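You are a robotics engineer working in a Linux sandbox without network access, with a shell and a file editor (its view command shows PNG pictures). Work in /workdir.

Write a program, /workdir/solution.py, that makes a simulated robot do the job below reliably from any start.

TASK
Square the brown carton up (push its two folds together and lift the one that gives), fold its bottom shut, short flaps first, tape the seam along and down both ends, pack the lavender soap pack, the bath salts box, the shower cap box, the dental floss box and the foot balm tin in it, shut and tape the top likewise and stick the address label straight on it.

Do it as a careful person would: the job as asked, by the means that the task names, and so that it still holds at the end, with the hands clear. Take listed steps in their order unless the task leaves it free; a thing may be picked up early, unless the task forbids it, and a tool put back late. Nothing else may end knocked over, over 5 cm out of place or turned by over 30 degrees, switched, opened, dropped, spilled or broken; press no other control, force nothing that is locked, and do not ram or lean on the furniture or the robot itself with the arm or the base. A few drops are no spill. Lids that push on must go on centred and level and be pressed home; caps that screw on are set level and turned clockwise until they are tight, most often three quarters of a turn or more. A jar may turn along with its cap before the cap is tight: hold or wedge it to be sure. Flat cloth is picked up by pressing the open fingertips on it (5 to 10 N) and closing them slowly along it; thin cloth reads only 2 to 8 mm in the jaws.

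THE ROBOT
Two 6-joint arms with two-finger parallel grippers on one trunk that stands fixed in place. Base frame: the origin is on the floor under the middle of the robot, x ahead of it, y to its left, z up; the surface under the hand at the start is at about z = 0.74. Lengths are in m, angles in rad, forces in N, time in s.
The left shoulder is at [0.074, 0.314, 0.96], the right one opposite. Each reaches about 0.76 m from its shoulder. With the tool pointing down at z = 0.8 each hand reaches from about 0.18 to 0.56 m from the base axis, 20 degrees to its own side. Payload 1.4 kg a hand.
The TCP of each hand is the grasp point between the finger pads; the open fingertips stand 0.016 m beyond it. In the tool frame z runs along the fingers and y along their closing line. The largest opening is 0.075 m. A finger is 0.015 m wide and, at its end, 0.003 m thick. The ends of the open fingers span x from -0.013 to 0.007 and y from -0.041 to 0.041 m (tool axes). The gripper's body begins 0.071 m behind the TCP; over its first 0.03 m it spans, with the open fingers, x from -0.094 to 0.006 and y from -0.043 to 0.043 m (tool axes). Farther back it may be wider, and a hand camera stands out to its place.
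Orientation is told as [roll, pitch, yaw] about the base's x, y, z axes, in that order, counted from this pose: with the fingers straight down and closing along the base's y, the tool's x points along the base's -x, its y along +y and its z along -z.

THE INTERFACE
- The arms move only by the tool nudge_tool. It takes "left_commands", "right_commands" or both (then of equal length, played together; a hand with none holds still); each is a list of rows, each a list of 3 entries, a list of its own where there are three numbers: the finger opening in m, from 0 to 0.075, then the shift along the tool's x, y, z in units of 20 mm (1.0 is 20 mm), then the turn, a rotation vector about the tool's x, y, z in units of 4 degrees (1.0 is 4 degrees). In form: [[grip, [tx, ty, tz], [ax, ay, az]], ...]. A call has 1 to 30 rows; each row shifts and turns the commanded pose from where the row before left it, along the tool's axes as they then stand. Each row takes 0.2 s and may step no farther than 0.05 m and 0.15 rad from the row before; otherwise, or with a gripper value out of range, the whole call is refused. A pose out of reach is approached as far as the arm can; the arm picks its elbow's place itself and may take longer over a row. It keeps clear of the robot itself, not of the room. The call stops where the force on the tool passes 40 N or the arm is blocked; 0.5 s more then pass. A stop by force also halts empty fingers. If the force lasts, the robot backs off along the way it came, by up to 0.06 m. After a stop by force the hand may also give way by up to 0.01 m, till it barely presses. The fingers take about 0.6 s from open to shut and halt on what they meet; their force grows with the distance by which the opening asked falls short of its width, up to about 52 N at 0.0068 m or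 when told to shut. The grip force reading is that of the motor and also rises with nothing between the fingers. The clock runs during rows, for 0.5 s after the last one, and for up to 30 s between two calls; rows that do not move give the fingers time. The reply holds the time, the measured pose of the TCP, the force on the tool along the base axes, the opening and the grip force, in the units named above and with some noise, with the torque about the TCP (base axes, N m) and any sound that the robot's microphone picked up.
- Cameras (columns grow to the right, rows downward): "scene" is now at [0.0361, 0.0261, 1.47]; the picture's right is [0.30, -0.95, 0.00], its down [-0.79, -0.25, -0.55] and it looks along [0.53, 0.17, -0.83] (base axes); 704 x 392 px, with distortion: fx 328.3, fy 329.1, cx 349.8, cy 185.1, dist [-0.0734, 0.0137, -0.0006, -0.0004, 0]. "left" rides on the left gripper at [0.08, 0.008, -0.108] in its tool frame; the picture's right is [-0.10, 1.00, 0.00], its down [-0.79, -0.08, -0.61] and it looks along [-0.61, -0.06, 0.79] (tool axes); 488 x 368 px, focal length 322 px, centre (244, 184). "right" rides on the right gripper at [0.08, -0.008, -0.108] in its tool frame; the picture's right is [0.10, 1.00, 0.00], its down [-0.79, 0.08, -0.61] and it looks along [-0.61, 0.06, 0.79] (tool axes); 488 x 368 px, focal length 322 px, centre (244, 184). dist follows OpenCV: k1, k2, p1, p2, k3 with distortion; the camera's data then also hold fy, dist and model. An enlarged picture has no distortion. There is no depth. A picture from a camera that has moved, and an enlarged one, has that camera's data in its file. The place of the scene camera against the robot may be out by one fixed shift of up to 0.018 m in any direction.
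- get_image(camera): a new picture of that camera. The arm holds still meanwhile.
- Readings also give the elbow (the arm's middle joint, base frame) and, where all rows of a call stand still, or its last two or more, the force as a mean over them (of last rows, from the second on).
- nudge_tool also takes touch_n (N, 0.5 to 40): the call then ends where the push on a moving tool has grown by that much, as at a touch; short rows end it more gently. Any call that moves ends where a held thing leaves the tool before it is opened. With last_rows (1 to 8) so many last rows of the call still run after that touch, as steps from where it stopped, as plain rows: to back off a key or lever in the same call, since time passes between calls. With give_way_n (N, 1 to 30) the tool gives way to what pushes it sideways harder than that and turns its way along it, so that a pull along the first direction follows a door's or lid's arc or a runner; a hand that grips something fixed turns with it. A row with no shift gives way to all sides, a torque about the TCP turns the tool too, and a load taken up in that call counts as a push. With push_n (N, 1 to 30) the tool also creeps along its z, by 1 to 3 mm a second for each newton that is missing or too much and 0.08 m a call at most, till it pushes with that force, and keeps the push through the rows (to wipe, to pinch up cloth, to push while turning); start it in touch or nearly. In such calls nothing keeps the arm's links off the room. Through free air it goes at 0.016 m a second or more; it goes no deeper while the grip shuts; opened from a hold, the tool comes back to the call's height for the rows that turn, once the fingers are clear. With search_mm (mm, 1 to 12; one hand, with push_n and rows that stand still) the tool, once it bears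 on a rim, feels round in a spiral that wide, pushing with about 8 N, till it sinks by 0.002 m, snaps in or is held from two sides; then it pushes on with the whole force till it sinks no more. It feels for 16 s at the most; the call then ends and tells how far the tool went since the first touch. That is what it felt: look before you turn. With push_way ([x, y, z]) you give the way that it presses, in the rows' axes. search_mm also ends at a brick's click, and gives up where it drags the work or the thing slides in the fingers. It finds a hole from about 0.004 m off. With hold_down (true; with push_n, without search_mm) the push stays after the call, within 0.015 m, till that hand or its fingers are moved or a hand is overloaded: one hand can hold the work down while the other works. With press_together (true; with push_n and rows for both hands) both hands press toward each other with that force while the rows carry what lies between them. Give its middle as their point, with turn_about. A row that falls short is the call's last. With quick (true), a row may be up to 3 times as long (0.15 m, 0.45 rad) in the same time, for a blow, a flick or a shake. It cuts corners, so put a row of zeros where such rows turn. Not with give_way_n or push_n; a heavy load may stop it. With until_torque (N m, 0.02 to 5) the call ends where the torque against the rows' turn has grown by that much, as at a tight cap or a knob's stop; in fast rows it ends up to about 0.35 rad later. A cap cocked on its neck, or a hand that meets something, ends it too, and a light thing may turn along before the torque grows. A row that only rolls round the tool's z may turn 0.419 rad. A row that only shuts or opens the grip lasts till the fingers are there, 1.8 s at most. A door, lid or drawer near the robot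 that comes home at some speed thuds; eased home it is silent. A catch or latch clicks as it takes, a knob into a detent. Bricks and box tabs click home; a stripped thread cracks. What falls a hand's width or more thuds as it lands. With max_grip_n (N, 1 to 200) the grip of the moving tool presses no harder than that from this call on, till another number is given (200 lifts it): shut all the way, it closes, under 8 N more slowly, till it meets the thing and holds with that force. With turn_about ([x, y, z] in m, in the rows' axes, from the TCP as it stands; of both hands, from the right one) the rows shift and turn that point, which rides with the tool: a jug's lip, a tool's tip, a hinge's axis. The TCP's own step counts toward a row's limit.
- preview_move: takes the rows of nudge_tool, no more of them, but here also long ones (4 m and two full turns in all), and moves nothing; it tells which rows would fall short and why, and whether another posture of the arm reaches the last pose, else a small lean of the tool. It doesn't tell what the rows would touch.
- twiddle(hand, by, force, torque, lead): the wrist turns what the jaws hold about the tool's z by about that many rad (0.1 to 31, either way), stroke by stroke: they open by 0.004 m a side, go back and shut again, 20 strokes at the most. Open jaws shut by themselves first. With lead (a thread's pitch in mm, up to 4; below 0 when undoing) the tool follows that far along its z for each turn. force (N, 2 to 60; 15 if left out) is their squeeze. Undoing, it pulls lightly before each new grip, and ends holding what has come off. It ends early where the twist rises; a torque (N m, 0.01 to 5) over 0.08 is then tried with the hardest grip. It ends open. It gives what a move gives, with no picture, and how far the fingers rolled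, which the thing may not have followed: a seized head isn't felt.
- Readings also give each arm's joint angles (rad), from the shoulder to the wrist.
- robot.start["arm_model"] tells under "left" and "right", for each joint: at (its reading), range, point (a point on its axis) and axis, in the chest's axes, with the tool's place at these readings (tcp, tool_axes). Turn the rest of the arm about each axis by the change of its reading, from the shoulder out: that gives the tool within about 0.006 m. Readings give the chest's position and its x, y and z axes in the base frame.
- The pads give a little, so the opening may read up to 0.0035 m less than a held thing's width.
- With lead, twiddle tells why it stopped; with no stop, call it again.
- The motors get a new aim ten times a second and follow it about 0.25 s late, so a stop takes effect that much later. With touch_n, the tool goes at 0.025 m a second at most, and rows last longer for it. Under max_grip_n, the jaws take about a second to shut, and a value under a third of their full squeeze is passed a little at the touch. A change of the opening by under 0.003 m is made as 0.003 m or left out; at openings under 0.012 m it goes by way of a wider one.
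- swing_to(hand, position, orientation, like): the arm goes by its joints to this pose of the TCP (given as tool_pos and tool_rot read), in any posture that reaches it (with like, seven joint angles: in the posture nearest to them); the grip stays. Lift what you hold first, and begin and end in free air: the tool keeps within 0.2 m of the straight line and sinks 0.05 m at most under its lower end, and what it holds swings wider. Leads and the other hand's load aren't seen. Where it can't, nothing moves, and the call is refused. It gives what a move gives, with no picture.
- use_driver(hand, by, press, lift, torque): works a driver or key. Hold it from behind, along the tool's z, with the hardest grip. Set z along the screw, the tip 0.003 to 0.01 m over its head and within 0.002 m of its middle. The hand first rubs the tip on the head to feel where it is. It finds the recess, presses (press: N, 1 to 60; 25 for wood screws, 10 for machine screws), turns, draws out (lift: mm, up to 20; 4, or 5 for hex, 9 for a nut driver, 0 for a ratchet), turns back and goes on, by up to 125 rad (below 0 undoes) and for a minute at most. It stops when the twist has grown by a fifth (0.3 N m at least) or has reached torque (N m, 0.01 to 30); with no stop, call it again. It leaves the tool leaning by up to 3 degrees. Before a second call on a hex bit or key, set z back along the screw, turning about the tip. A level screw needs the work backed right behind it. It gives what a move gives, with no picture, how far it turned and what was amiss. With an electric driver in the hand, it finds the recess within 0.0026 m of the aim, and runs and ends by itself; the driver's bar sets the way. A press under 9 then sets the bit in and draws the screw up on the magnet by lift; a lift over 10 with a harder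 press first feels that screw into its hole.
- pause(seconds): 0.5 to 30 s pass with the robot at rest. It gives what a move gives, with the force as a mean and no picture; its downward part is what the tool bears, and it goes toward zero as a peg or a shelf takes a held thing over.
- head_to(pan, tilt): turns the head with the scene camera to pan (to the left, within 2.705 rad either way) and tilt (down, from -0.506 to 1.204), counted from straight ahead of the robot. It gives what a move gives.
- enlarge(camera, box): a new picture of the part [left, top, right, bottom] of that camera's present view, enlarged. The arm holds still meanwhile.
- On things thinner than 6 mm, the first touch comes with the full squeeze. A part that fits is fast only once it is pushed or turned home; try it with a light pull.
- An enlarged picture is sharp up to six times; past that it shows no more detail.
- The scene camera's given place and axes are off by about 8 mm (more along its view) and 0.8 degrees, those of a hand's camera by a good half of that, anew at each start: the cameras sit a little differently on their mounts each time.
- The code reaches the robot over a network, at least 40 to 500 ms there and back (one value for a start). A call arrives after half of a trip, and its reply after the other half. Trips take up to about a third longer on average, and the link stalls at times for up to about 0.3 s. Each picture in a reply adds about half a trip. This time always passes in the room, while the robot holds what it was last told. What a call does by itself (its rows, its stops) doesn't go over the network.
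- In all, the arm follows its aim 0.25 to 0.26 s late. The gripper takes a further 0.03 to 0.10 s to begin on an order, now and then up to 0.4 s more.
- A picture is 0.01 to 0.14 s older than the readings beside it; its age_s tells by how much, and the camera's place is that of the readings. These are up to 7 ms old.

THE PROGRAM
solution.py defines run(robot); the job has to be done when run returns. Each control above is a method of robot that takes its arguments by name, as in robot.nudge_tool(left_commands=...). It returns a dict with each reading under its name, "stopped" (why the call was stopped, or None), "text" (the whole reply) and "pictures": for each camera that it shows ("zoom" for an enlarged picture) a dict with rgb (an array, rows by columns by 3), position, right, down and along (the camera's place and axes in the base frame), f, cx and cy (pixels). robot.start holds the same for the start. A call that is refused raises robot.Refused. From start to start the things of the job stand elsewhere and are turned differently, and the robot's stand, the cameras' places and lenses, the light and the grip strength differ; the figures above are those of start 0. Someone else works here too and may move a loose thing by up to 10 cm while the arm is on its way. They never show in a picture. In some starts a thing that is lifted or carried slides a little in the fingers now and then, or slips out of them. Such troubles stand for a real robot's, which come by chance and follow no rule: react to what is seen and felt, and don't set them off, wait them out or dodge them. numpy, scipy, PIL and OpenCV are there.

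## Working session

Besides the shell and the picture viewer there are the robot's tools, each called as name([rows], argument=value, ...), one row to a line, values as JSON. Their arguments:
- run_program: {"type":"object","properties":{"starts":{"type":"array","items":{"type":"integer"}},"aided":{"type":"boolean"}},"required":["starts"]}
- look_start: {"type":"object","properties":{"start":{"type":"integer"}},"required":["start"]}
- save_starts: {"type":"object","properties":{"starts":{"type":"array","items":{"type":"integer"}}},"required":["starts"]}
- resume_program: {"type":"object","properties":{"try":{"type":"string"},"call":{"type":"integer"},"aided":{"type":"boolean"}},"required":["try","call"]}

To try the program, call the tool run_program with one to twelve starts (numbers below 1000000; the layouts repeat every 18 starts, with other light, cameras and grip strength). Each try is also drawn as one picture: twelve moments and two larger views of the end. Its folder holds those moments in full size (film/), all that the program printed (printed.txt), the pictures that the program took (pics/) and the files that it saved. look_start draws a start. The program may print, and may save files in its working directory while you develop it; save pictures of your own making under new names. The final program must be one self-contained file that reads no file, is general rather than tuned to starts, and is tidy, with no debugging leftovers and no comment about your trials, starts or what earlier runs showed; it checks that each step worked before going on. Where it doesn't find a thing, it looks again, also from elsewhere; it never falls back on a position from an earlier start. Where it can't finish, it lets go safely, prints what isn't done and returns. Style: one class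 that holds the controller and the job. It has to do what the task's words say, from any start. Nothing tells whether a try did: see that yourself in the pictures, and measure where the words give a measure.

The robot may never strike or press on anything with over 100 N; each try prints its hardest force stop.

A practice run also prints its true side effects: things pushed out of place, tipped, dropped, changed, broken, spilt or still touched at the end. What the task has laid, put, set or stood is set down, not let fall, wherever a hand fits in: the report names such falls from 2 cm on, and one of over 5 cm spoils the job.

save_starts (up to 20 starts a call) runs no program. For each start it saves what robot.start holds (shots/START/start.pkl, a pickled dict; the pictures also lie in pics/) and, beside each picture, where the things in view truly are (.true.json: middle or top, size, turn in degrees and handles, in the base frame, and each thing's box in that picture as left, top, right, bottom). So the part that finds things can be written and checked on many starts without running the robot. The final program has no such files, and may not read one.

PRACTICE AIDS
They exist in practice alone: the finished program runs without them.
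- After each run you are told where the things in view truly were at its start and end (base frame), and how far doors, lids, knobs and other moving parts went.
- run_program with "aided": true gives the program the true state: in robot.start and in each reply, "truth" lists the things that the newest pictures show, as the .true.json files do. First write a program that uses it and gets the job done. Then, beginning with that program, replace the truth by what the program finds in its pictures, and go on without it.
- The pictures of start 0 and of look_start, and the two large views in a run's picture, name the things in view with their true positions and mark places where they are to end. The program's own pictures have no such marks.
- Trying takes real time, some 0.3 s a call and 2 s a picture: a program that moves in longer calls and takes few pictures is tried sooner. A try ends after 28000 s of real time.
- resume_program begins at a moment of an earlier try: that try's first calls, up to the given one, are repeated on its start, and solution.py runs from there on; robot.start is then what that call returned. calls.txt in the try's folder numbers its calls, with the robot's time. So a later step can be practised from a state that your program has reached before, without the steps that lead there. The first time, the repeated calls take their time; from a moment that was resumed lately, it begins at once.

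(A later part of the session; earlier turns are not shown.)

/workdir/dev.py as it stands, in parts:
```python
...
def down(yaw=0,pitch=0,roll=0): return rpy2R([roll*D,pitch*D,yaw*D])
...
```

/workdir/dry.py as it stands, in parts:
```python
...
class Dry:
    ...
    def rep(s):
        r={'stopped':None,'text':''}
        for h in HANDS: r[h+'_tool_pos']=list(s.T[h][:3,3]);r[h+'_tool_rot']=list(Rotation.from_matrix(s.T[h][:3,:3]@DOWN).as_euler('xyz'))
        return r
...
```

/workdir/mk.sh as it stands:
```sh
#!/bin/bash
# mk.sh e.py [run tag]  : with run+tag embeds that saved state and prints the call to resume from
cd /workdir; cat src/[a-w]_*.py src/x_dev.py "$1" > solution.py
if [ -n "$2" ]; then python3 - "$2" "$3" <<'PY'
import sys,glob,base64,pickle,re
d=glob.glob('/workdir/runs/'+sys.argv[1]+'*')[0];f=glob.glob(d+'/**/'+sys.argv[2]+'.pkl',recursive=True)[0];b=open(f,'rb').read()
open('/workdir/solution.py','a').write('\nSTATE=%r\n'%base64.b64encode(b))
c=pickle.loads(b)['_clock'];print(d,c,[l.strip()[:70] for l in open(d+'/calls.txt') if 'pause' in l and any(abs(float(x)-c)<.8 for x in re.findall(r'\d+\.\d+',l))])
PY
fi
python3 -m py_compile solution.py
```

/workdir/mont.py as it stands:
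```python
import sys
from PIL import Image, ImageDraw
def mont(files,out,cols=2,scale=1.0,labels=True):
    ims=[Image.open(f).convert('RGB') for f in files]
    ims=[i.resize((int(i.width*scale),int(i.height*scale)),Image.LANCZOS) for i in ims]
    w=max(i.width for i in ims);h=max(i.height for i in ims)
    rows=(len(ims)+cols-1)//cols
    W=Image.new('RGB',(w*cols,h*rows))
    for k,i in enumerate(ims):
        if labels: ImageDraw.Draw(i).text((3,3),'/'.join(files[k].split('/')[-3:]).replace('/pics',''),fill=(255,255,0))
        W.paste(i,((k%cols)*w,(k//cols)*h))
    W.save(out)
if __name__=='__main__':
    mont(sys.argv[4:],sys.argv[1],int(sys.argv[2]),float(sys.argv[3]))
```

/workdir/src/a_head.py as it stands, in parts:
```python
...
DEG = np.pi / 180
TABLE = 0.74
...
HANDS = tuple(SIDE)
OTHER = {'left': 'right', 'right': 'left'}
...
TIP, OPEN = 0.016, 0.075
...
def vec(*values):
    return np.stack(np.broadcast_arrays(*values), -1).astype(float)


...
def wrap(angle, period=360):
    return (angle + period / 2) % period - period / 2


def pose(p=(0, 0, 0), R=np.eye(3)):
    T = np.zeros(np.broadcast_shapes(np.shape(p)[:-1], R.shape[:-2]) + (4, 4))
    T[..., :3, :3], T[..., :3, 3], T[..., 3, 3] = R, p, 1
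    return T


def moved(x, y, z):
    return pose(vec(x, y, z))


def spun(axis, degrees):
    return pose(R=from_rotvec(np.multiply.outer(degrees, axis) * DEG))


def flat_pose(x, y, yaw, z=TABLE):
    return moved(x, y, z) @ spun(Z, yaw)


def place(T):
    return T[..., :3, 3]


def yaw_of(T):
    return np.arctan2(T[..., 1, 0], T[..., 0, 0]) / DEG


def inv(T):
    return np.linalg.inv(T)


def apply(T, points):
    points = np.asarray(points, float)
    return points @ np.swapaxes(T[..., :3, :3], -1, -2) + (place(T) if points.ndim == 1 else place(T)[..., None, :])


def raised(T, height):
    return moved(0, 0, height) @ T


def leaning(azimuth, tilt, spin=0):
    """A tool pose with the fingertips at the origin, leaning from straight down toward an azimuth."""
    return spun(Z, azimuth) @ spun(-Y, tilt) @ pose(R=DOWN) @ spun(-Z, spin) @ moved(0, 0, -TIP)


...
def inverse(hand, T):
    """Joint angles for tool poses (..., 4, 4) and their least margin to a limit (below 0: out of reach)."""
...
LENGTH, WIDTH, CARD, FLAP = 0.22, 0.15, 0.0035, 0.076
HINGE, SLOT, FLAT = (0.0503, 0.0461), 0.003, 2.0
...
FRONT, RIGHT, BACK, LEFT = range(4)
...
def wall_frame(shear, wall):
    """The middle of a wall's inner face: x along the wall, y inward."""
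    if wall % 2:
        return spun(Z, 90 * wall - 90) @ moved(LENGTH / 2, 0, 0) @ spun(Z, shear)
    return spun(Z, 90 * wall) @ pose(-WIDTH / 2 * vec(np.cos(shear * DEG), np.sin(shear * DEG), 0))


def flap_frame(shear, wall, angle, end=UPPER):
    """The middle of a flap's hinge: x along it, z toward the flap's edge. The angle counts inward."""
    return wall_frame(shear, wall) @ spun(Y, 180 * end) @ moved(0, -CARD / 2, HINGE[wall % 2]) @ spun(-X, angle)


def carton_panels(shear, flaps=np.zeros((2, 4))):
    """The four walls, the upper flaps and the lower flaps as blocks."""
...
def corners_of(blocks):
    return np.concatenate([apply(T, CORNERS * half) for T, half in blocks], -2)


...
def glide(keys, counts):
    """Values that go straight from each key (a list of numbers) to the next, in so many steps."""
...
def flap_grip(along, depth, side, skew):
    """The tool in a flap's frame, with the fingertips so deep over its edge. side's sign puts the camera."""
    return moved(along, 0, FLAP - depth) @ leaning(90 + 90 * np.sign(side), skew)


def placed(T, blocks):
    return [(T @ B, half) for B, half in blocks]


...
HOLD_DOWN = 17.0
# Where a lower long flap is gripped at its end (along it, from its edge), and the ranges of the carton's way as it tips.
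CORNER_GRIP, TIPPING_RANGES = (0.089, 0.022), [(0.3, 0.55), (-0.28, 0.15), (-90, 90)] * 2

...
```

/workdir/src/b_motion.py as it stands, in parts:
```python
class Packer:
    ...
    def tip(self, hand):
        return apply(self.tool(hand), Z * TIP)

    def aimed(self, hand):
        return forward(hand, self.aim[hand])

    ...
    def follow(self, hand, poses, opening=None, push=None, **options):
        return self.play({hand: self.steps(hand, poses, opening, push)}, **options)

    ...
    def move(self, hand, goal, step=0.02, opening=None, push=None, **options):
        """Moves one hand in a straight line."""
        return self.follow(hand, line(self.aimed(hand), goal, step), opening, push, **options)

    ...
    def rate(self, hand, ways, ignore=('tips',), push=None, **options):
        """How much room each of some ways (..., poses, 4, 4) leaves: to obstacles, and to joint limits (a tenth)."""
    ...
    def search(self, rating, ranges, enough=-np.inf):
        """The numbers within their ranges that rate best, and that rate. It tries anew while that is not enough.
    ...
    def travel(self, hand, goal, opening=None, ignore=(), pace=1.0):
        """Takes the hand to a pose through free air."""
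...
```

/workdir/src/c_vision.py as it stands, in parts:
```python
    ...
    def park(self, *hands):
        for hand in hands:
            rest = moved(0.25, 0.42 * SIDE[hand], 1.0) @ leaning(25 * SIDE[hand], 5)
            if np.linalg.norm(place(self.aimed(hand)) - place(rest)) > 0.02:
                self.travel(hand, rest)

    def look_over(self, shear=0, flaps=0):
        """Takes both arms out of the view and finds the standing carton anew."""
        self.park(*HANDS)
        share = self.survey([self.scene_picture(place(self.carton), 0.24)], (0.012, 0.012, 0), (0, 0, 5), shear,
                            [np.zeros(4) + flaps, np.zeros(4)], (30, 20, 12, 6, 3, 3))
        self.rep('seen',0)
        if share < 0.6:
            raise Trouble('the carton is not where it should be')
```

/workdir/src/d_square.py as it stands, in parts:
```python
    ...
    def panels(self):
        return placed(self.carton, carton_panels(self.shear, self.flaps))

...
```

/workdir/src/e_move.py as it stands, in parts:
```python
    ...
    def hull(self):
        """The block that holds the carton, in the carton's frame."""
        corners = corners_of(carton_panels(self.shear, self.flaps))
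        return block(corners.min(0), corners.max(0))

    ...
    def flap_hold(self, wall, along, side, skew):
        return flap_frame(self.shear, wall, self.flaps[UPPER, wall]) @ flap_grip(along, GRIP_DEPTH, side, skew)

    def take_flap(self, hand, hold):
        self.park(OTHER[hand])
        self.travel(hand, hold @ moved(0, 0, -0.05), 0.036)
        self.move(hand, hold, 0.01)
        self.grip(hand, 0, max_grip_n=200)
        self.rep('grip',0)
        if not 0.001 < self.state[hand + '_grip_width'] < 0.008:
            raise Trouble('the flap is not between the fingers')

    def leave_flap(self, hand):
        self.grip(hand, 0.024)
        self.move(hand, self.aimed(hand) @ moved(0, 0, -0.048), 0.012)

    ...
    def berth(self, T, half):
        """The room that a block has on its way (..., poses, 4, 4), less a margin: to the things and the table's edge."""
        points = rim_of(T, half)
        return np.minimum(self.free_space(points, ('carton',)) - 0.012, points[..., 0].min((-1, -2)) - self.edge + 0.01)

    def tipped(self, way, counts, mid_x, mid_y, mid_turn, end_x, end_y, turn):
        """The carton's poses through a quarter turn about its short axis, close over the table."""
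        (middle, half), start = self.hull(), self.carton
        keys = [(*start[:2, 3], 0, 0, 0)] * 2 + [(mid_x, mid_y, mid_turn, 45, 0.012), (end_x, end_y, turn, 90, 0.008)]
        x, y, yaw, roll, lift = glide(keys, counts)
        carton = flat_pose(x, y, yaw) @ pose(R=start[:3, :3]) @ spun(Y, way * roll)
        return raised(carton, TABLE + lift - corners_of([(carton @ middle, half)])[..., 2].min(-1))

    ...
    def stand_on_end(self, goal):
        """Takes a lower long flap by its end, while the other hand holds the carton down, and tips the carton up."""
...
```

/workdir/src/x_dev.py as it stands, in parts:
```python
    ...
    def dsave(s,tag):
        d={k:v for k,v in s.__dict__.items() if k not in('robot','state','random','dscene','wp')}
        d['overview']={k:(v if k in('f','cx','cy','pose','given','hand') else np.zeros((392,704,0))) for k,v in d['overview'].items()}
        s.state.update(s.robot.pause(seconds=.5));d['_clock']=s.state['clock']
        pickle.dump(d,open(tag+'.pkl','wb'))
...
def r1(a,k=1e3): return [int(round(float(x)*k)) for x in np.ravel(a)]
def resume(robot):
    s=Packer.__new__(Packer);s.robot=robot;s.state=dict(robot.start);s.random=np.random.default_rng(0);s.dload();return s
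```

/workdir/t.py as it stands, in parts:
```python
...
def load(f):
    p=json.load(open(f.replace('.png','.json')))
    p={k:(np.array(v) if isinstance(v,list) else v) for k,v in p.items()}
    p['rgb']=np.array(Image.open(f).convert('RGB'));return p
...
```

```bash
cd /workdir && cat > e.py <<'EOF'
def run(robot):
    s=resume(robot);s.edge=.18;s.weight=1.
    s.carton, s.flaps = s.carton @ spun(Y, 180), np.array([[0.0] * 4, [90.0] * 4])
    print('!',r1(place(s.carton)),yaw_of(s.carton),s.shear, s.hull()[1],place(s.hull()[0]))
    m,h=s.hull()
    for way in(1,-1):
        C=s.tipped(way,(1,3,3),*[np.array([[v]]) for v in(.42,-.1,0,.42,-.1,0)])
        print('!',C.shape,s.berth(C[:,1:]@m,h),r1(place(C[0,-1])))
    for wall in(0,2):
      for end in(-1,1):
        for side in(-1,1):
            G=s.carton@flap_frame(90,wall,0.)@flap_grip(end*.089,.022,side,end*side*(180-46))
            print('!',wall,end,side,r1(apply(G,Z*TIP)),r1(G[:3,2],100),r1(G[:3,0],100),[(r1(inverse(hd,G)[1]),r1(s.rate(hd,G[None],(),opening=.03,other=False))) for hd in HANDS])
EOF
./mk.sh e.py 067 free; python3 dry.py 7
```

```text
/workdir/runs/067_start7 477.8 ['227 477.8 s pause']
dry ok 0 calls
! [438, -102, 866] -27.188870828495187 87.46625425400778 [0.1169 0.0784 0.0892] [-0.      0.      0.0371]
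! (1, 7, 4, 4) [0.0013] [420, -100, 865]
! (1, 7, 4, 4) [0.0519] [420, -100, 865]
! 0 -1 -1 [394, 7, 762] [64, -33, -69] [62, -32, 72] [([-811], [-81]), ([505], [1])]
! 0 -1 1 [394, 7, 762] [64, -33, -69] [-62, 32, -72] [([799], [23]), ([676], [23])]
! 0 1 -1 [552, -74, 762] [-64, 33, -69] [62, -32, -72] [([-3208], [-321]), ([-1496], [-150])]
! 0 1 1 [552, -74, 762] [-64, 33, -69] [-62, 32, 72] [([-3489], [-349]), ([-1879], [-188])]
! 2 -1 -1 [482, -211, 762] [-64, 33, -69] [-62, 32, 72] [([-3898], [-390]), ([-1135], [-113])]
! 2 -1 1 [482, -211, 762] [-64, 33, -69] [62, -32, -72] [([-3492], [-349]), ([-882], [-88])]
! 2 1 -1 [324, -129, 762] [64, -33, -69] [-62, 32, -72] [([1073], [23]), ([660], [23])]
! 2 1 1 [324, -129, 762] [64, -33, -69] [62, -32, 72] [([-489], [-49]), ([514], [-6])]
```

```bash
cd /workdir && cat > e.py <<'EOF'
def run(robot):
    s=resume(robot);s.edge=.18;s.weight=1.
    s.carton, s.flaps = s.carton @ spun(Y, 180), np.array([[0.0] * 4, [90.0] * 4])
    s.stand_on_end((.45,-.08,-30))
    print('!',np.round(s.carton,2).tolist())
EOF
./mk.sh e.py 067 free; python3 dry.py 7
```

```text
/workdir/runs/067_start7 477.8 ['227 477.8 s pause']
dry ok 18 calls
!end [-143, -3326, -3668, -157, -65, -1522, -979, -113] right 0 -1 [ -0.24  47.73  -0.04  -0.   -22.04  21.21 -51.05   0.37  -0.12 -12.51   0.34  -0.13 -33.98]
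! [[0.0, -0.88, -0.48, 0.34], [-0.0, -0.48, 0.88, -0.13], [-1.0, 0.0, -0.0, 0.86], [0.0, 0.0, 0.0, 1.0]]
!cmdgap [6, 436, 67] stand_on_end 1291
!cmdgap [6, 436, 67] stand_on_end 1294
!cmdgap [8, 436, 62] stand_on_end 1295
```

```bash
cd /workdir && cat > e.py <<'EOF'
def run(robot):
    s=resume(robot);s.edge=.18;s.weight=1.
    s.carton, s.flaps = s.carton @ spun(Y, 180), np.array([[0.0] * 4, [90.0] * 4])
    s.shear=90.;start=s.carton
    (middle,half),panels=s.hull(),carton_panels(s.shear,s.flaps)[:8]
    def tipped(axis,way,counts, mid_x, mid_y, mid_turn, end_x, end_y, turn):
        keys = [(*start[:2, 3], 0, 0, 0)] * 2 + [(mid_x, mid_y, mid_turn, 45, 0.012), (end_x, end_y, turn, 90, 0.008)]
        x, y, yaw, roll, lift = glide(keys, counts)
        carton = flat_pose(x, y, yaw) @ pose(R=start[:3, :3]) @ spun(axis, way * roll)
        return raised(carton, TABLE + lift - corners_of([(carton @ middle, half)])[..., 2].min(-1))
    for hand in HANDS:
      for wall in range(4):
        for end in(-1,1):
          L=(.089,.054)[wall%2]
          for an,axis,way in(('Y',Y,1),('Y',Y,-1),('X',X,1),('X',X,-1)):
            def terms(side,tilt,*path):
                hold=flap_frame(90.,wall,0.)@flap_grip(end*L,.022,side,end*np.sign(side)*(180-tilt))
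                C=tipped(axis,way,(1,3,3),*path);P=C@hold
                return [s.rate(hand,P,(),opening=.004,other=False,more=placed(C,panels[:4])),s.rate(hand,P[:,-1:]@moved(0,0,-.05),(),opening=.03,other=False),s.berth(C[:,1:]@middle,half)+.005]
            G=start@flap_frame(90.,wall,0.)@flap_grip(end*L,.022,vec(-1,1),end*vec(-1,1)*(180-44))
            if inverse(hand,G)[1].max()<0: continue
            c,r=s.search(lambda *c:np.min(terms(*c),0),[(-1,1),(25,55)]+TIPPING_RANGES)
            C=tipped(axis,way,(1,3,3),*c[2:])[-1]
            if r>-.005:print('!',hand,wall,end,an,way,r1([r]),np.round(c,2).tolist(),r1(terms(*c[:,None,None])),'open az',round(np.arctan2(C[1,2],C[0,2])/DEG))
EOF
./mk.sh e.py 067 free; time python3 dry.py 7
```

```text
/workdir/runs/067_start7 477.8 ['227 477.8 s pause']
dry ok 0 calls
! left 3 1 X 1 [0] [1.0, 48.62, 0.42, -0.05, -15.22, 0.38, -0.02, -38.22] [0, 81, 42] open az 25
! right 0 -1 Y -1 [-2] [-1.0, 47.67, 0.34, -0.17, -34.87, 0.33, -0.17, -79.66] [-2, 65, 30] open az 73
! right 0 -1 X 1 [-2] [-0.53, 47.67, 0.51, 0.01, 22.24, 0.53, 0.06, -3.39] [-2, 49, 2] open az 59
! right 1 1 Y 1 [-1] [0.15, 48.15, 0.34, -0.08, 42.41, 0.33, 0.05, 45.85] [-1, 25, 24] open az 19
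! right 1 1 X -1 [-1] [0.31, 48.15, 0.34, -0.16, 46.72, 0.31, -0.08, 86.48] [-1, 45, 25] open az -31
real	0m14.211s
user	0m13.427s
sys	0m0.976s
```

```bash
cd /workdir && cat > e.py <<'EOF'
def run(robot):
    s=resume(robot);s.edge=.18;s.weight=1.
    s.carton, s.flaps = s.carton @ spun(Y, 180), np.array([[0.0] * 4, [90.0] * 4])
    s.shear=90.;start0=s.carton
    (middle,half),panels=s.hull(),carton_panels(s.shear,s.flaps)[:8]
    def tipped(start,axis,counts, end_x, end_y, turn):
        x0,y0=start[...,0,3],start[...,1,3]
        keys = [(x0,y0, 0, 0, 0)] * 2 + [((x0+end_x)/2, (y0+end_y)/2, turn/2, 45, 0.012), (end_x, end_y, turn, 90, 0.0)]
        x, y, yaw, roll, lift = glide(keys, counts)
        carton = flat_pose(x, y, yaw) @ pose(R=start[...,:3, :3]) @ spun(axis, roll)
        return raised(carton, TABLE + lift - corners_of([(carton @ middle, half)])[..., 2].min(-1))
    for hand in HANDS:
      for wall in range(4):
        for end in(-1,1):
          L=(.089,.054)[wall%2]
          G=start0@flap_frame(90.,wall,0.)@flap_grip(end*L,.03,-end,-(180-53))
          if inverse(hand,G)[1]<0: continue
          for an,axis in(('Y',Y),('-Y',-Y),('X',X),('-X',-X)):
            def terms(height,tilt,*path):
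                hold=flap_frame(90.,wall,0.)@flap_grip(end*L,height,-end,-(180-tilt))
                hold=flap_frame(90.,wall,0.)@flap_grip(end*L,height,end,(180-tilt)) if (start0@hold)[...,2,0].mean()<0 else hold
                C=tipped(start0,axis,(1,2,2),*path);P=C@hold
                return [s.rate(hand,P,(),opening=.004,other=False,more=placed(C,panels[:4])),s.rate(hand,P[:,-1:]@moved(0,0,-.05),(),opening=.03,other=False),s.berth(C[:,1:]@middle,half)+.005],C[:,-1:]
            R1=[(.02,.036),(45,60),(.3,.55),(-.28,.15),(-120,120)]
            c,r=s.search(lambda *c:np.min(terms(*c)[0],0),R1)
            if r<.003:continue
            out=[]
            for h2 in HANDS:
              for w2 in range(4):
                if (w2%2==0)!=('Y' in an) and (start0@spun(axis,90)@wall_frame(90.,w2))[2,3]<start0[2,3]: continue
                def both(*c):
                    t,C=terms(*c[:5]);along,side,skew=c[5:8]
                    hold=s.flap_hold(w2,along*(1,.6)[w2%2],side,skew);D=tipped(C,axis,(1,2,2),*c[8:]);P=D@hold
                    return np.min(t+[s.rate(h2,P,(),opening=.004,other=False,more=placed(D,panels[:4])),s.rate(h2,P[:,::4]@moved(0,0,-.05),(),opening=.036,other=False),s.berth(D[:,1:]@middle,half)+.005],0)
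                c,r2=s.search(both,R1+[(-.08,.08),(-1,1),(-65,65)]+R1[2:])
                if r2>.004: out.append(f"{h2[0]}{w2}:{r2*1e3:.0f}/{c[4]:.0f},{c[7]:.0f},{c[10]:.0f}")
            print('!',hand[0],wall,end,an,r1([r]),*out)
EOF
./mk.sh e.py 067 free; time python3 dry.py 7
```

```text
/workdir/runs/067_start7 477.8 ['227 477.8 s pause']
dry ok 0 calls
! l 3 1 X [9] l0:9/-27,65,47 l3:9/-31,61,-74 r0:9/-85,57,-28 r1:9/-87,65,102
! r 0 -1 -Y [6] l0:6/-42,-41,118 l2:6/-65,-42,-51 l3:6/-62,65,-88 r0:6/-46,65,-33 r2:6/-59,63,-55 r3:6/-45,63,39
! r 0 -1 X [6]
real	0m26.706s
user	0m25.269s
sys	0m1.606s
```

```bash
cd /workdir && python3 - <<'EOF'
s=open('src/e_move.py').read()
i=s.index('    def tipped(self')
s=s[:i]+'''    def tipped(self, start, way, counts, end_x, end_y, turn):
        """The carton's poses through a quarter turn about its short axis, close over the table."""
        (middle, half), x, y = self.hull(), start[..., 0, 3], start[..., 1, 3]
        keys = [(x, y, 0, 0, 0)] * 2 + [((x + end_x) / 2, (y + end_y) / 2, turn / 2, 45, 0.012), (end_x, end_y, turn, 90, 0)]
        x, y, yaw, roll, lift = glide(keys, counts)
        carton = flat_pose(x, y, yaw) @ pose(R=start[..., :3, :3]) @ spun(Y, way * roll)
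        return raised(carton, TABLE + lift - corners_of([(carton @ middle, half)])[..., 2].min(-1))

    def tipping_rate(self, hand, hold, cartons):
        (middle, half), poses = self.hull(), cartons @ hold
        return np.min([self.rate(hand, poses, (), opening=0.004, other=False, more=placed(cartons, carton_panels(90.0)[:4])),
                       self.rate(hand, poses[:, ::4] @ moved(0, 0, -0.05), (), opening=0.036, other=False),
                       self.berth(cartons[:, 1:] @ middle, half) + 0.005], 0)

    def upright_rate(self, hand, wall, start, way, along, side, skew, *end):
        cartons = self.tipped(start, way, (1, 2, 2), *end)
        miss = np.hypot(end[0] - self.bench[0], end[1] - self.bench[1]) + 0.002 * np.abs(wrap(yaw_of(cartons[:, -1:]) - self.bench[2], 180))
        return np.minimum(self.tipping_rate(hand, self.flap_hold(wall, along, side, skew), cartons), 0.012) - 0.02 * miss[:, 0]

    def tip_over(self, hand, hold, way, end):
        """Turns the carton, which a hand holds by a flap, through a quarter turn and sets it down."""
        cartons = self.tipped(self.carton, way, (1, 9, 9), *end)
        self.load[hand] = np.r_[self.weight * 0.7 * Z, place(inv(hold))]
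        self.follow(hand, raised(cartons[:10], 0.003) @ hold)
        self.rep('mid',.25,C=cartons[9])
        self.follow(hand, raised(cartons[10:], 0.003) @ hold)
        self.load[hand], self.carton = None, cartons[-1]
        self.move(hand, raised(self.carton, -0.001) @ hold, 0.002)
        self.rep('down',.25)
        self.leave_flap(hand)

    def hold_down(self, hand, mates):
        """Brings a hand over the taped top, clear of the other hand's poses, and gives its pose on it."""
        top = self.carton @ spun(X, 180) @ moved(0, 0, HINGE[0] + CARD / 2 + 0.001)
        mate, near = inverse(OTHER[hand], mates)[0], apply(inv(top), place(mates[-1]))

        def press(x, y, *lean):
            return top @ moved(x, y, 0) @ leaning(*lean)

        def rating(x, y, azimuth, tilt, spin):
            ways = raised(press(x, y, azimuth, tilt, spin), vec(0, 0.04))
            room = self.rate(hand, ways, push=-HOLD_DOWN * Z, opening=0.05, other=mate, more=self.panels()[:4])
            return np.minimum(room, 0.015) - (5e-5 * tilt + 0.02 * np.hypot(x - near[0] / 2, y - near[1] / 4))[:, 0]

        choice, rate = self.search(rating, [(-0.07, 0.07), (-0.03, 0.03), (-180, 180), (0, 45), (-180, 180)], 0.008)
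        print('!hold', np.round(choice, 2), r1([rate]))
        self.travel(hand, raised(press(*choice), 0.03), 0.05)
        return press(*choice)

    def stand_on_end(self):
        """Takes a lower long flap by its end, while the other hand holds the carton down, and tips the carton up."""
        def corner(wall, end, height, tilt):
            return flap_frame(self.shear, wall, 0.0) @ flap_grip(end * CORNER_GRIP, height, -end, tilt - 180)

        def best(hand, wall, end, next_hand, next_wall):
            way = end * (1 - wall)

            def rating(height, tilt, *choice):
                cartons = self.tipped(self.carton, way, (1, 2, 2), *choice[:3])
                return np.minimum(self.tipping_rate(hand, corner(wall, end, height, tilt), cartons) + 0.004,
                                  self.upright_rate(next_hand, next_wall, cartons[:, -1:], way, *choice[3:]))

            choice, rate = self.search(rating, [(0.022, 0.033), (46, 58)] + TIPPING_RANGES[3:] + TIPPING_RANGES)
            return rate, hand, wall, end, way, choice

        options = [best(hand, wall, end, *then) for hand in HANDS for wall in (FRONT, BACK) for end in (-1, 1)
                   if inverse(hand, self.carton @ corner(wall, end, 0.03, 52))[1] > 0
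                   for then in ((next_hand, next_wall) for next_hand in HANDS for next_wall in (FRONT, BACK))]
        rate, hand, wall, end, way, choice = max(options, key=lambda option: option[0])
        print('!end', r1([o[0] for o in options],1e4), hand, wall, end, np.round(choice, 2))
        hold, outward = corner(wall, end, *choice[:2]), (self.carton @ wall_frame(self.shear, wall))[:3, 0] * end
        gaps, mate = np.linspace(0.045, 0, 10), OTHER[hand]
        entry = pose(np.outer(gaps, outward)) @ self.carton @ hold
        self.travel(hand, entry[0], 0.028)
        press = self.hold_down(mate, entry[::9])
        self.move(mate, press, 0.008)
        self.follow(mate, [press] * 3, push=np.outer(vec(0.3, 0.7, 1), -HOLD_DOWN * Z))
        self.follow(hand, entry, push=np.outer(np.clip(1 - gaps / 0.025, 0, 1), -3 * outward))
        self.rep('in',.12,P=self.tip(hand))
        self.follow(hand, [self.aimed(hand)] * 2, 0, push=-3 * outward, max_grip_n=200)
        self.move(hand, self.aimed(hand))
        self.rep('grip',.12,P=self.tip(hand))
        self.move(mate, press)
        self.move(mate, raised(press, 0.04), 0.01)
        self.park(mate)
        self.tip_over(hand, hold, way, choice[2:5])
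        self.look_over(0, (0, 8, 0, 8))

    def stand_upright(self):
        """Takes the carton, which stands on its end, by a long flap and tips it onto its bottom."""
        way = -np.sign(self.carton[2, 0])

        def best(hand, wall):
            choice, rate = self.search(lambda *choice: self.upright_rate(hand, wall, self.carton, way, *choice), TIPPING_RANGES)
            return rate, hand, wall, choice

        options = [best(hand, wall) for hand in HANDS for wall in (FRONT, BACK)]
        rate, hand, wall, choice = max(options, key=lambda option: option[0])
        print('!upright', r1([o[0] for o in options],1e4), hand, wall, np.round(choice, 2))
        hold = self.flap_hold(wall, *choice[:3])
        self.take_flap(hand, self.carton @ hold)
        self.tip_over(hand, hold, way, choice[3:])
        self.look_over(0, 6)

    def turn_over(self):
        self.carton, self.flaps = self.carton @ spun(Y, 180), np.array([[0.0] * 4, [90.0] * 4])
        self.stand_on_end()
        self.dsave('end')
        self.stand_upright()
'''
open('src/e_move.py','w').write(s)
s=open('src/a_head.py').read()
i=s.index('# Where a lower long flap');j=s.index('\n',s.index('CORNER_GRIP, TIP'))
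s=s[:i]+"# Where a lower long flap is gripped at its end; the ranges of a grip on a free edge and of the tipped carton's place.\nCORNER_GRIP = 0.089\nTIPPING_RANGES = [(-0.08, 0.08), (-1, 1), (-65, 65), (0.3, 0.55), (-0.28, 0.15), (-120, 120)]"+s[j:]
open('src/a_head.py','w').write(s)
EOF
cat > e.py <<'EOF'
def run(robot):
    s=resume(robot);s.edge=.18;s.weight=1.;s.bench=(.42,-.05,-60)
    s.turn_over();s.dsave('upright')
EOF
./mk.sh e.py 067 free; time python3 dry.py 7
```

```text
/workdir/runs/067_start7 477.8 ['227 477.8 s pause']
144,115,351]F[1,0,0]w50.0 C[426,39,742]y-92t0 
!upright [-1047, -1112, -1038, -1020] right 2 [ -0.07  -0.17 -65.     0.51   0.08  40.77]
grip l[-144,-404,-303]F[1,0,0]w24.0 r[75,75,100]F[4,1,-1]w3.0 C[426,39,742]y-92t0 
mid l[182,-315,-290]F[0,0,1]w24.0 r[70,76,92]F[0,0,-1]w3.0 C[426,39,742]y-92t0 

 "/workdir/solution.py", line 1537, in run
    s.turn_over();s.dsave('upright')
    ~~~~~~~~~~~^^ "/workdir/solution.py", line 1333, in turn_over
    self.stand_upright()
    ~~~~~~~~~~~~~~~~~~^^ "/workdir/solution.py", line 1326, in stand_upright
    self.tip_over(hand, hold, way, choice[3:])
    ~~~~~~~~~~~~~^^^^^^^^^^^^^^^^^^^^^^^^^^^^^ "/workdir/solution.py", line 1250, in tip_over
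    self.follow(hand, raised(cartons[10:], 0.003) @ hold)
    ~~~~~~~~~~~^^^^^^^^^^^^^^^^^^^^^^^^^^^^^^^^^^^^^^^^^^ "/workdir/solution.py", line 557, in follow
    return self.play({hand: self.steps(hand, poses, opening, push)}, **options)
                            ~~~~~~~~~~^^^^^^^^^^^^^^^^^^^^^^^^^^^^ "/workdir/solution.py", line 552, in steps
    raise Trouble(f'the {hand} hand cannot reach that far')
<run_path>.Trouble: the right hand cannot reach that far

real	0m20.332s
user	0m19.657s
sys	0m0.750s
```

```bash
cd /workdir && sed -i 's/way = -np.sign(self.carton\[2, 0\])/way = np.sign(self.carton[2, 0])/' src/e_move.py && ./mk.sh e.py 067 free; time python3 dry.py 7
```

```text
/workdir/runs/067_start7 477.8 ['227 477.8 s pause']
dry ok 25 calls
!end [-43, -43, -43, -43, -62, -62, -62, -62, -43, -43, -43, -43, -62, -62, -62, -62] left 0 -1 [  0.03  55.54   0.37  -0.07  78.79  -0.06   0.3  -30.25   0.41  -0.03 106
!hold [ -0.05   0.02  45.67   4.01 -73.51] [15]
!upright [-141, -1073, 111, 119] right 2 [   0.05   -0.56  -21.58    0.42   -0.05 -112.67]
!cmdgap [-8, 337, 69] stand_on_end 1302
!cmdgap [-8, 337, 69] stand_on_end 1304
!cmdgap [-2, 337, 65] stand_on_end 1305
real	0m19.775s
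user	0m18.914s
sys	0m1.053s
```

```bash
cd /workdir && sed -i 's/height, -end, tilt - 180)/height, end, 180 - tilt)/' src/e_move.py && ./mk.sh e.py 067 free; time python3 dry.py 7
```

```text
/workdir/runs/067_start7 477.8 ['227 477.8 s pause']
dry ok 25 calls
!end [89, 85, 98, 98, -242, -242, -242, -242] right 0 -1 [   0.03   49.26    0.32   -0.23  -59.36   -0.07    0.12   52.66    0.39   -0.05 -120.  ]
!hold [ -0.05   0.02 -33.98  19.14 -29.67] [14]
!upright [75, 90, 115, 119] right 2 [-0.08  0.94 51.4   0.42 -0.05 27.27]
real	0m11.312s
user	0m10.972s
sys	0m0.531s
```

resume_program(try="067_start7", call=227, aided=true)

```text
start 7: the program crashed; ended at 526 s after 21 calls; force stops 0; side effects: none; picture: runs/074_start7/film.png
truly, at the start (base frame, m): brown carton middle [0.426, 0.039, 0.742], turned -92.0 degrees; lavender soap pack middle [0.353, 0.226, 0.754], turned 92.0 degrees; brown carton inside top [0.381, 0.041, 0.818], turned -92.0 degrees; bath salts box middle [0.33, 0.336, 0.759], turned 92.0 degrees; shower cap box middle [0.433, 0.288, 0.751], turned -112.0 degrees; dental floss box middle [0.385, 0.445, 0.75], turned 28.0 degrees; foot balm tin middle [0.248, 0.269, 0.752], turned 164.0 degrees; address label middle [0.635, -0.202, 0.815], turned -69.0 degrees; blue tape gun middle [0.433, -0.408, 0.769], turned -7.0 degrees; brown carton left bottom flap middle [0.342, 0.078, 0.748], turned to 0.0 degrees (shut 90.0, open 0.0); brown carton right bottom flap middle [0.333, -0.142, 0.744], turned to -0.0 degrees (shut 90.0, open 0.0); brown carton left wall middle [0.427, 0.074, 0.748], turned to 2.0 degrees (shut 90.0, open 0.0); brown carton front bottom flap middle [0.337, 0.043, 0.742], turned to 0.0 degrees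 (shut 90.0, open 0.0); brown carton right wall middle [0.418, -0.146, 0.744], turned to 2.0 degrees (shut 90.0, open 0.0); brown carton back bottom flap middle [0.331, -0.107, 0.751], turned to 0.0 degrees (shut 90.0, open 0.0); brown carton back wall middle [0.419, -0.111, 0.751], turned to 178.0 degrees (shut 90.0, open 0.0)
truly, at the end (base frame, m): brown carton middle [0.397, -0.241, 0.854], turned -172.0 degrees; lavender soap pack middle [0.353, 0.226, 0.754], turned 92.0 degrees; brown carton inside top [0.327, -0.295, 0.851], turned -172.0 degrees; bath salts box middle [0.33, 0.336, 0.759], turned 92.0 degrees; shower cap box middle [0.433, 0.288, 0.751], turned -112.0 degrees; dental floss box middle [0.385, 0.445, 0.75], turned 28.0 degrees; foot balm tin middle [0.248, 0.269, 0.752], turned 164.0 degrees; address label middle [0.635, -0.202, 0.815], turned -69.0 degrees; brown carton right bottom flap middle [0.323, -0.298, 0.927], turned to 90.0 degrees (shut 90.0, open 0.0); brown carton right wall middle [0.316, -0.252, 0.965], turned to 87.9 degrees (shut 90.0, open 0.0); brown carton back bottom flap middle [0.289, -0.306, 0.855], turned to 90.2 degrees (shut 90.0, open 0.0); brown carton back wall middle [0.244, -0.261, 0.853], turned to 92.1 degrees (shut 90.0, open 0.0); brown carton front bottom flap middle [0.366, -0.296, 0.852], turned to 90.3 degrees (shut 90.0, open 0.0); brown carton right top flap middle [0.305, -0.168, 0.962], turned to 4.9 degrees (shut 90.0, open 0.0); brown carton left bottom flap middle [0.331, -0.297, 0.78], turned to 90.0 degrees (shut 90.0, open 0.0); blue tape gun middle [0.363, -0.421, 0.769], turned 32.0 degrees
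truly, parts that move: brown carton left bottom flap turns from 90 (shut) to 0 (open) degrees: 0 at the start, 0 to 90 on the way, 90 at the end; brown carton right bottom flap turns from 90 (shut) to 0 (open) degrees: -0 at the start, -0 to 90.1 on the way, 90 at the end; brown carton left wall turns from 90 (shut) to 0 (open) degrees: 2 at the start, 2 to 2 on the way, 2 at the end; brown carton front bottom flap turns from 90 (shut) to 0 (open) degrees: 0 at the start, 0 to 90.3 on the way, 90.3 at the end; brown carton right wall turns from 90 (shut) to 0 (open) degrees: 2 at the start, 2 to 87.9 on the way, 87.9 at the end; brown carton back bottom flap turns from 90 (shut) to 0 (open) degrees: 0 at the start, 0 to 90.2 on the way, 90.2 at the end; brown carton back wall turns from 90 (shut) to 0 (open) degrees: 178 at the start, 92.1 to 178 on the way, 92.1 at the end; brown carton back top flap turns from 90 (shut) to 0 (open) degrees: 1.5 at the start, 1.2 to 1.5 on the way, 1.2 at the end
!end [89, 85, 98, 98, -242, -242, -242, -242] right 0 -1 [   0.03   49.26    0.32   -0.23  -59.36   -0.07    0.12   52.66    0.39   -0.05 -120.  ]
!hold [ -0.05   0.02 -33.98  19.14 -29.67] [14]
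in l[-56,-19,-53]F[0,0,-16]w49.5 r[-99,-77,99]F[-5,0,0]w27.9 C[481,-36,866]y153t90 RTF=18.2 
grip l[-55,-20,-53]F[0,0,-16]w49.5 r[-98,-76,99]F[-2,1,0]w2.5 C[482,-36,866]y152t90 RTF=13 
mid l[-451,-211,345]F[1,0,1]w49.9 r[-91,-79,93]F[1,0,1]w2.4 RTF=12.5 
down l[-142,32,653]F[2,0,0]w49.9 r[-96,-79,93]F[-2,0,-1]w2.4 C[407,-236,855]y131t91 RTF=10.7 
!survey [317, -250, 857] [-83, 87] [0, -4, 0, 0, 90, 90, 90, 90] [51] front [393, -241, 860]
seen l[-142,-7,675]F[2,0,0]w49.9 r[-143,85,-160]F[0,0,0]w24.4 C[397,-241,854]y-172t92 RTF=4.9 
Traceback (most recent call last):
  File "solution.py", line 1537, in run
    s.turn_over();s.dsave('upright')
    ~~~~~~~~~~~^^
  File "solution.py", line 1331, in turn_over
    self.stand_on_end()
    ~~~~~~~~~~~~~~~~~^^
  File "solution.py", line 1311, in stand_on_end
    self.look_over(0, (0, 8, 0, 8))
    ~~~~~~~~~~~~~~^^^^^^^^^^^^^^^^^
  File "solution.py", line 876, in look_over
    raise Trouble('the carton is not where it should be')
<run_path>.Trouble: the carton is not where it should be
```

```bash
cd /workdir; ./show.sh 3 0.55; cat show.sh; cat runs/074_start7/calls.txt | tail -8
```

```text
runs/074_start7
#!/bin/bash
# show.sh cols scale [glob] [run]
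cd /workdir; d=${4:-$(ls -d runs/* | sort -V | tail -1)}; echo $d
python3 mont.py v/a.png $1 $2 $(ls $d/pics/${3:-*}.png | grep -v '/000_' | sort -V)
241 515.0 s enlarge
242 517.5 s nudge_tool
243 518.4 s nudge_tool
244 518.5 s enlarge
245 520.1 s nudge_tool
246 521.5 s nudge_tool
247 526.2 s nudge_tool
248 526.2 s enlarge
```

View /workdir/v/a.png

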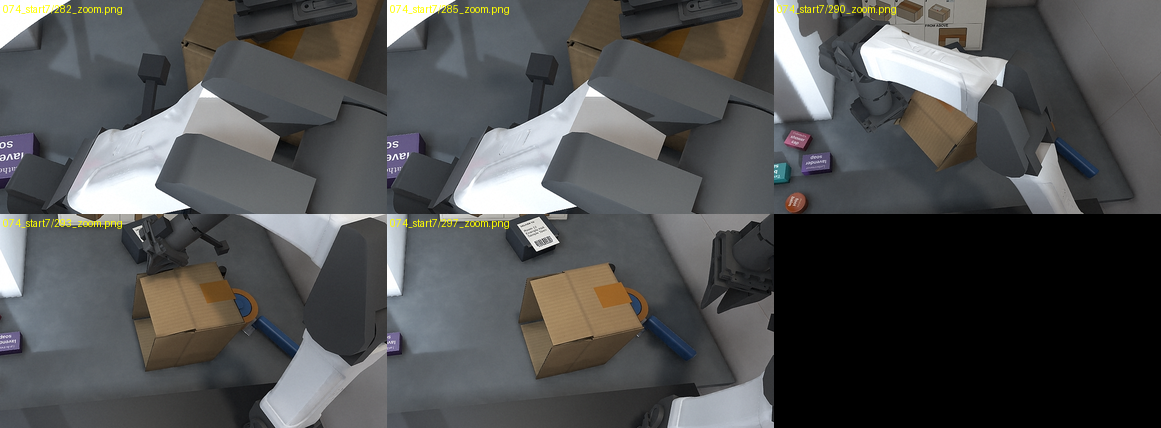

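```bash
cd /workdir && python3 - <<'EOF'
s=open('src/e_move.py').read()
s=s.replace("self.berth(cartons[:, 1:] @ middle, half) + 0.005], 0)\n\n    def upright","self.berth(cartons[:, 1:] @ middle, half) - 0.005], 0)\n\n    def upright")
s=s.replace("self.look_over(0, (0, 8, 0, 8))","self.look_over(0, (0, 8, 0, 8), 2)")
s=s.replace("self.carton, self.flaps = self.carton @ spun(Y, 180), np.array([[0.0] * 4, [90.0] * 4])","self.carton, self.shear, self.flaps = self.carton @ spun(Y, 180), 90.0, np.array([[0.0] * 4, [90.0] * 4])")
s=s.replace("        self.tip_over(hand, hold, way, choice[3:])\n        self.look_over(0, 6)","        self.tip_over(hand, hold, way, choice[3:])\n        self.carton = flat_pose(*self.carton[:2, 3], yaw_of(self.carton), TABLE + HINGE[0] + CARD / 2)\n        self.look_over(0, 6)")
s=s.replace("self.rep('in',.12,P=self.tip(hand))","self.rep('in',0)").replace("self.rep('grip',.12,P=self.tip(hand))","self.rep('grip',0)")
open('src/e_move.py','w').write(s)
s=open('src/c_vision.py').read()
s=s.replace("def look_over(self, shear=0, flaps=0):","def look_over(self, shear=0, flaps=0, lean=0):").replace("(0.012, 0.012, 0), (0, 0, 5), shear,","(0.012, 0.012, 0), (lean, lean, 5), shear,")
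open('src/c_vision.py','w').write(s)
EOF
./mk.sh e.py 067 free; python3 dry.py 7
```

```text
/workdir/runs/067_start7 477.8 ['227 477.8 s pause']
dry ok 25 calls
!end [83, 83, 84, 84, -243, -243, -243, -243] right 0 -1 [   0.03   50.05    0.35   -0.2   -52.35   -0.08    0.55   64.56    0.36   -0.07 -114.51]
!hold [ -0.05   0.02 -37.69  18.46 -41.5 ] [14]
!upright [85, 90, 115, 119] right 2 [-0.06  0.43 55.38  0.42 -0.05 19.04]
```

resume_program(try="067_start7", call=227, aided=true)

```text
start 7: the program crashed; ended at 530 s after 19 calls; force stops 0; side effects: pc carton right top is still touched; pc carton front top is still touched; picture: runs/075_start7/film.png
truly, at the start (base frame, m): brown carton middle [0.426, 0.039, 0.742], turned -92.0 degrees; lavender soap pack middle [0.353, 0.226, 0.754], turned 92.0 degrees; brown carton inside top [0.381, 0.041, 0.818], turned -92.0 degrees; bath salts box middle [0.33, 0.336, 0.759], turned 92.0 degrees; shower cap box middle [0.433, 0.288, 0.751], turned -112.0 degrees; dental floss box middle [0.385, 0.445, 0.75], turned 28.0 degrees; foot balm tin middle [0.248, 0.269, 0.752], turned 164.0 degrees; address label middle [0.635, -0.202, 0.815], turned -69.0 degrees; blue tape gun middle [0.433, -0.408, 0.769], turned -7.0 degrees; brown carton left bottom flap middle [0.342, 0.078, 0.748], turned to 0.0 degrees (shut 90.0, open 0.0); brown carton right bottom flap middle [0.333, -0.142, 0.744], turned to -0.0 degrees (shut 90.0, open 0.0); brown carton left wall middle [0.427, 0.074, 0.748], turned to 2.0 degrees (shut 90.0, open 0.0); brown carton front bottom flap middle [0.337, 0.043, 0.742], turned to 0.0 degrees (shut 90.0, open 0.0); brown carton right wall middle [0.418, -0.146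, 0.744], turned to 2.0 degrees (shut 90.0, open 0.0); brown carton back bottom flap middle [0.331, -0.107, 0.751], turned to 0.0 degrees (shut 90.0, open 0.0); brown carton back wall middle [0.419, -0.111, 0.751], turned to 178.0 degrees (shut 90.0, open 0.0)
truly, at the end (base frame, m): brown carton middle [0.245, -0.393, 0.859], turned -164.0 degrees; lavender soap pack middle [0.353, 0.226, 0.754], turned 92.0 degrees; bath salts box middle [0.33, 0.336, 0.759], turned 92.0 degrees; shower cap box middle [0.433, 0.288, 0.751], turned -112.0 degrees; dental floss box middle [0.385, 0.445, 0.75], turned 28.0 degrees; foot balm tin middle [0.248, 0.269, 0.752], turned 164.0 degrees; address label middle [0.635, -0.202, 0.815], turned -69.0 degrees; brown carton right top flap middle [0.234, -0.331, 1.006], turned to 5.2 degrees (shut 90.0, open 0.0); brown carton front top flap middle [0.316, -0.391, 0.913], turned to -6.8 degrees (shut 90.0, open 0.0); brown carton right wall middle [0.165, -0.337, 0.957], turned to 87.9 degrees (shut 90.0, open 0.0); brown carton right bottom flap middle [0.151, -0.332, 0.898], turned to 90.0 degrees (shut 90.0, open 0.0); brown carton back top flap middle [0.288, -0.237, 0.933], turned to 0.6 degrees (shut 90.0, open 0.0); brown carton back wall middle [0.218, -0.243, 0.879], turned to 92.1 degrees (shut 90.0, open 0.0); brown carton back bottom flap middle [0.184, -0.283, 0.844], turned to 90.2 degrees (shut 90.0, open 0.0); brown carton left top flap middle [0.364, -0.293, 0.834], turned to 1.3 degrees (shut 90.0, open 0.0); blue tape gun middle [0.363, -0.421, 0.769], turned 32.0 degrees
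truly, parts that move: brown carton left bottom flap turns from 90 (shut) to 0 (open) degrees: 0 at the start, 0 to 0 on the way, 0 at the end; brown carton right bottom flap turns from 90 (shut) to 0 (open) degrees: -0 at the start, -0 to 90 on the way, 90 at the end; brown carton left wall turns from 90 (shut) to 0 (open) degrees: 2 at the start, 2 to 2 on the way, 2 at the end; brown carton front bottom flap turns from 90 (shut) to 0 (open) degrees: 0 at the start, 0 to 90.3 on the way, 90.3 at the end; brown carton right wall turns from 90 (shut) to 0 (open) degrees: 2 at the start, 2 to 87.9 on the way, 87.9 at the end; brown carton back bottom flap turns from 90 (shut) to 0 (open) degrees: 0 at the start, 0 to 90.2 on the way, 90.2 at the end; brown carton back wall turns from 90 (shut) to 0 (open) degrees: 178 at the start, 92.1 to 178 on the way, 92.1 at the end; brown carton back top flap turns from 90 (shut) to 0 (open) degrees: 1.5 at the start, 0.6 to 1.5 on the way, 0.6 at the end
!end [83, 83, 84, 84, -243, -243, -243, -243] right 0 -1 [   0.03   50.05    0.35   -0.2   -52.35   -0.08    0.55   64.56    0.36   -0.07 -114.51]
!hold [ -0.05   0.02 -37.69  18.46 -41.5 ] [14]
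in l[-53,-18,-53]F[0,0,-16]w49.4 r[-96,-78,98]F[-5,0,0]w27.9 RTF=20.9 
grip l[-53,-19,-53]F[0,0,-16]w49.5 r[-94,-77,99]F[-1,0,0]w2.6 RTF=18.2 
mid l[-440,-224,330]F[1,0,1]w49.9 r[-88,-79,92]F[1,0,1]w2.5 RTF=17.8 
down l[-146,-13,629]F[1,0,0]w49.9 r[-95,-79,92]F[-2,0,-1]w2.5 C[440,-199,855]y139t91 RTF=15.4 
!survey [351, -202, 853] [-80, 90] [0, 0, 0, 0, 90, 90, 90, 90] [0] front [426, -188, 853]
seen l[-146,-12,629]F[2,0,0]w49.9 r[-147,139,-194]F[0,0,1]w23.5 C[245,-393,859]y-164t84 FTF=-6.8 RTF=5.2 
Traceback (most recent call last):
  File "solution.py", line 1538, in run
    s.turn_over();s.dsave('upright')
    ~~~~~~~~~~~^^
  File "solution.py", line 1332, in turn_over
    self.stand_on_end()
    ~~~~~~~~~~~~~~~~~^^
  File "solution.py", line 1311, in stand_on_end
    self.look_over(0, (0, 8, 0, 8), 2)
    ~~~~~~~~~~~~~~^^^^^^^^^^^^^^^^^^^^
  File "solution.py", line 876, in look_over
    raise Trouble('the carton is not where it should be')
<run_path>.Trouble: the carton is not where it should be
```

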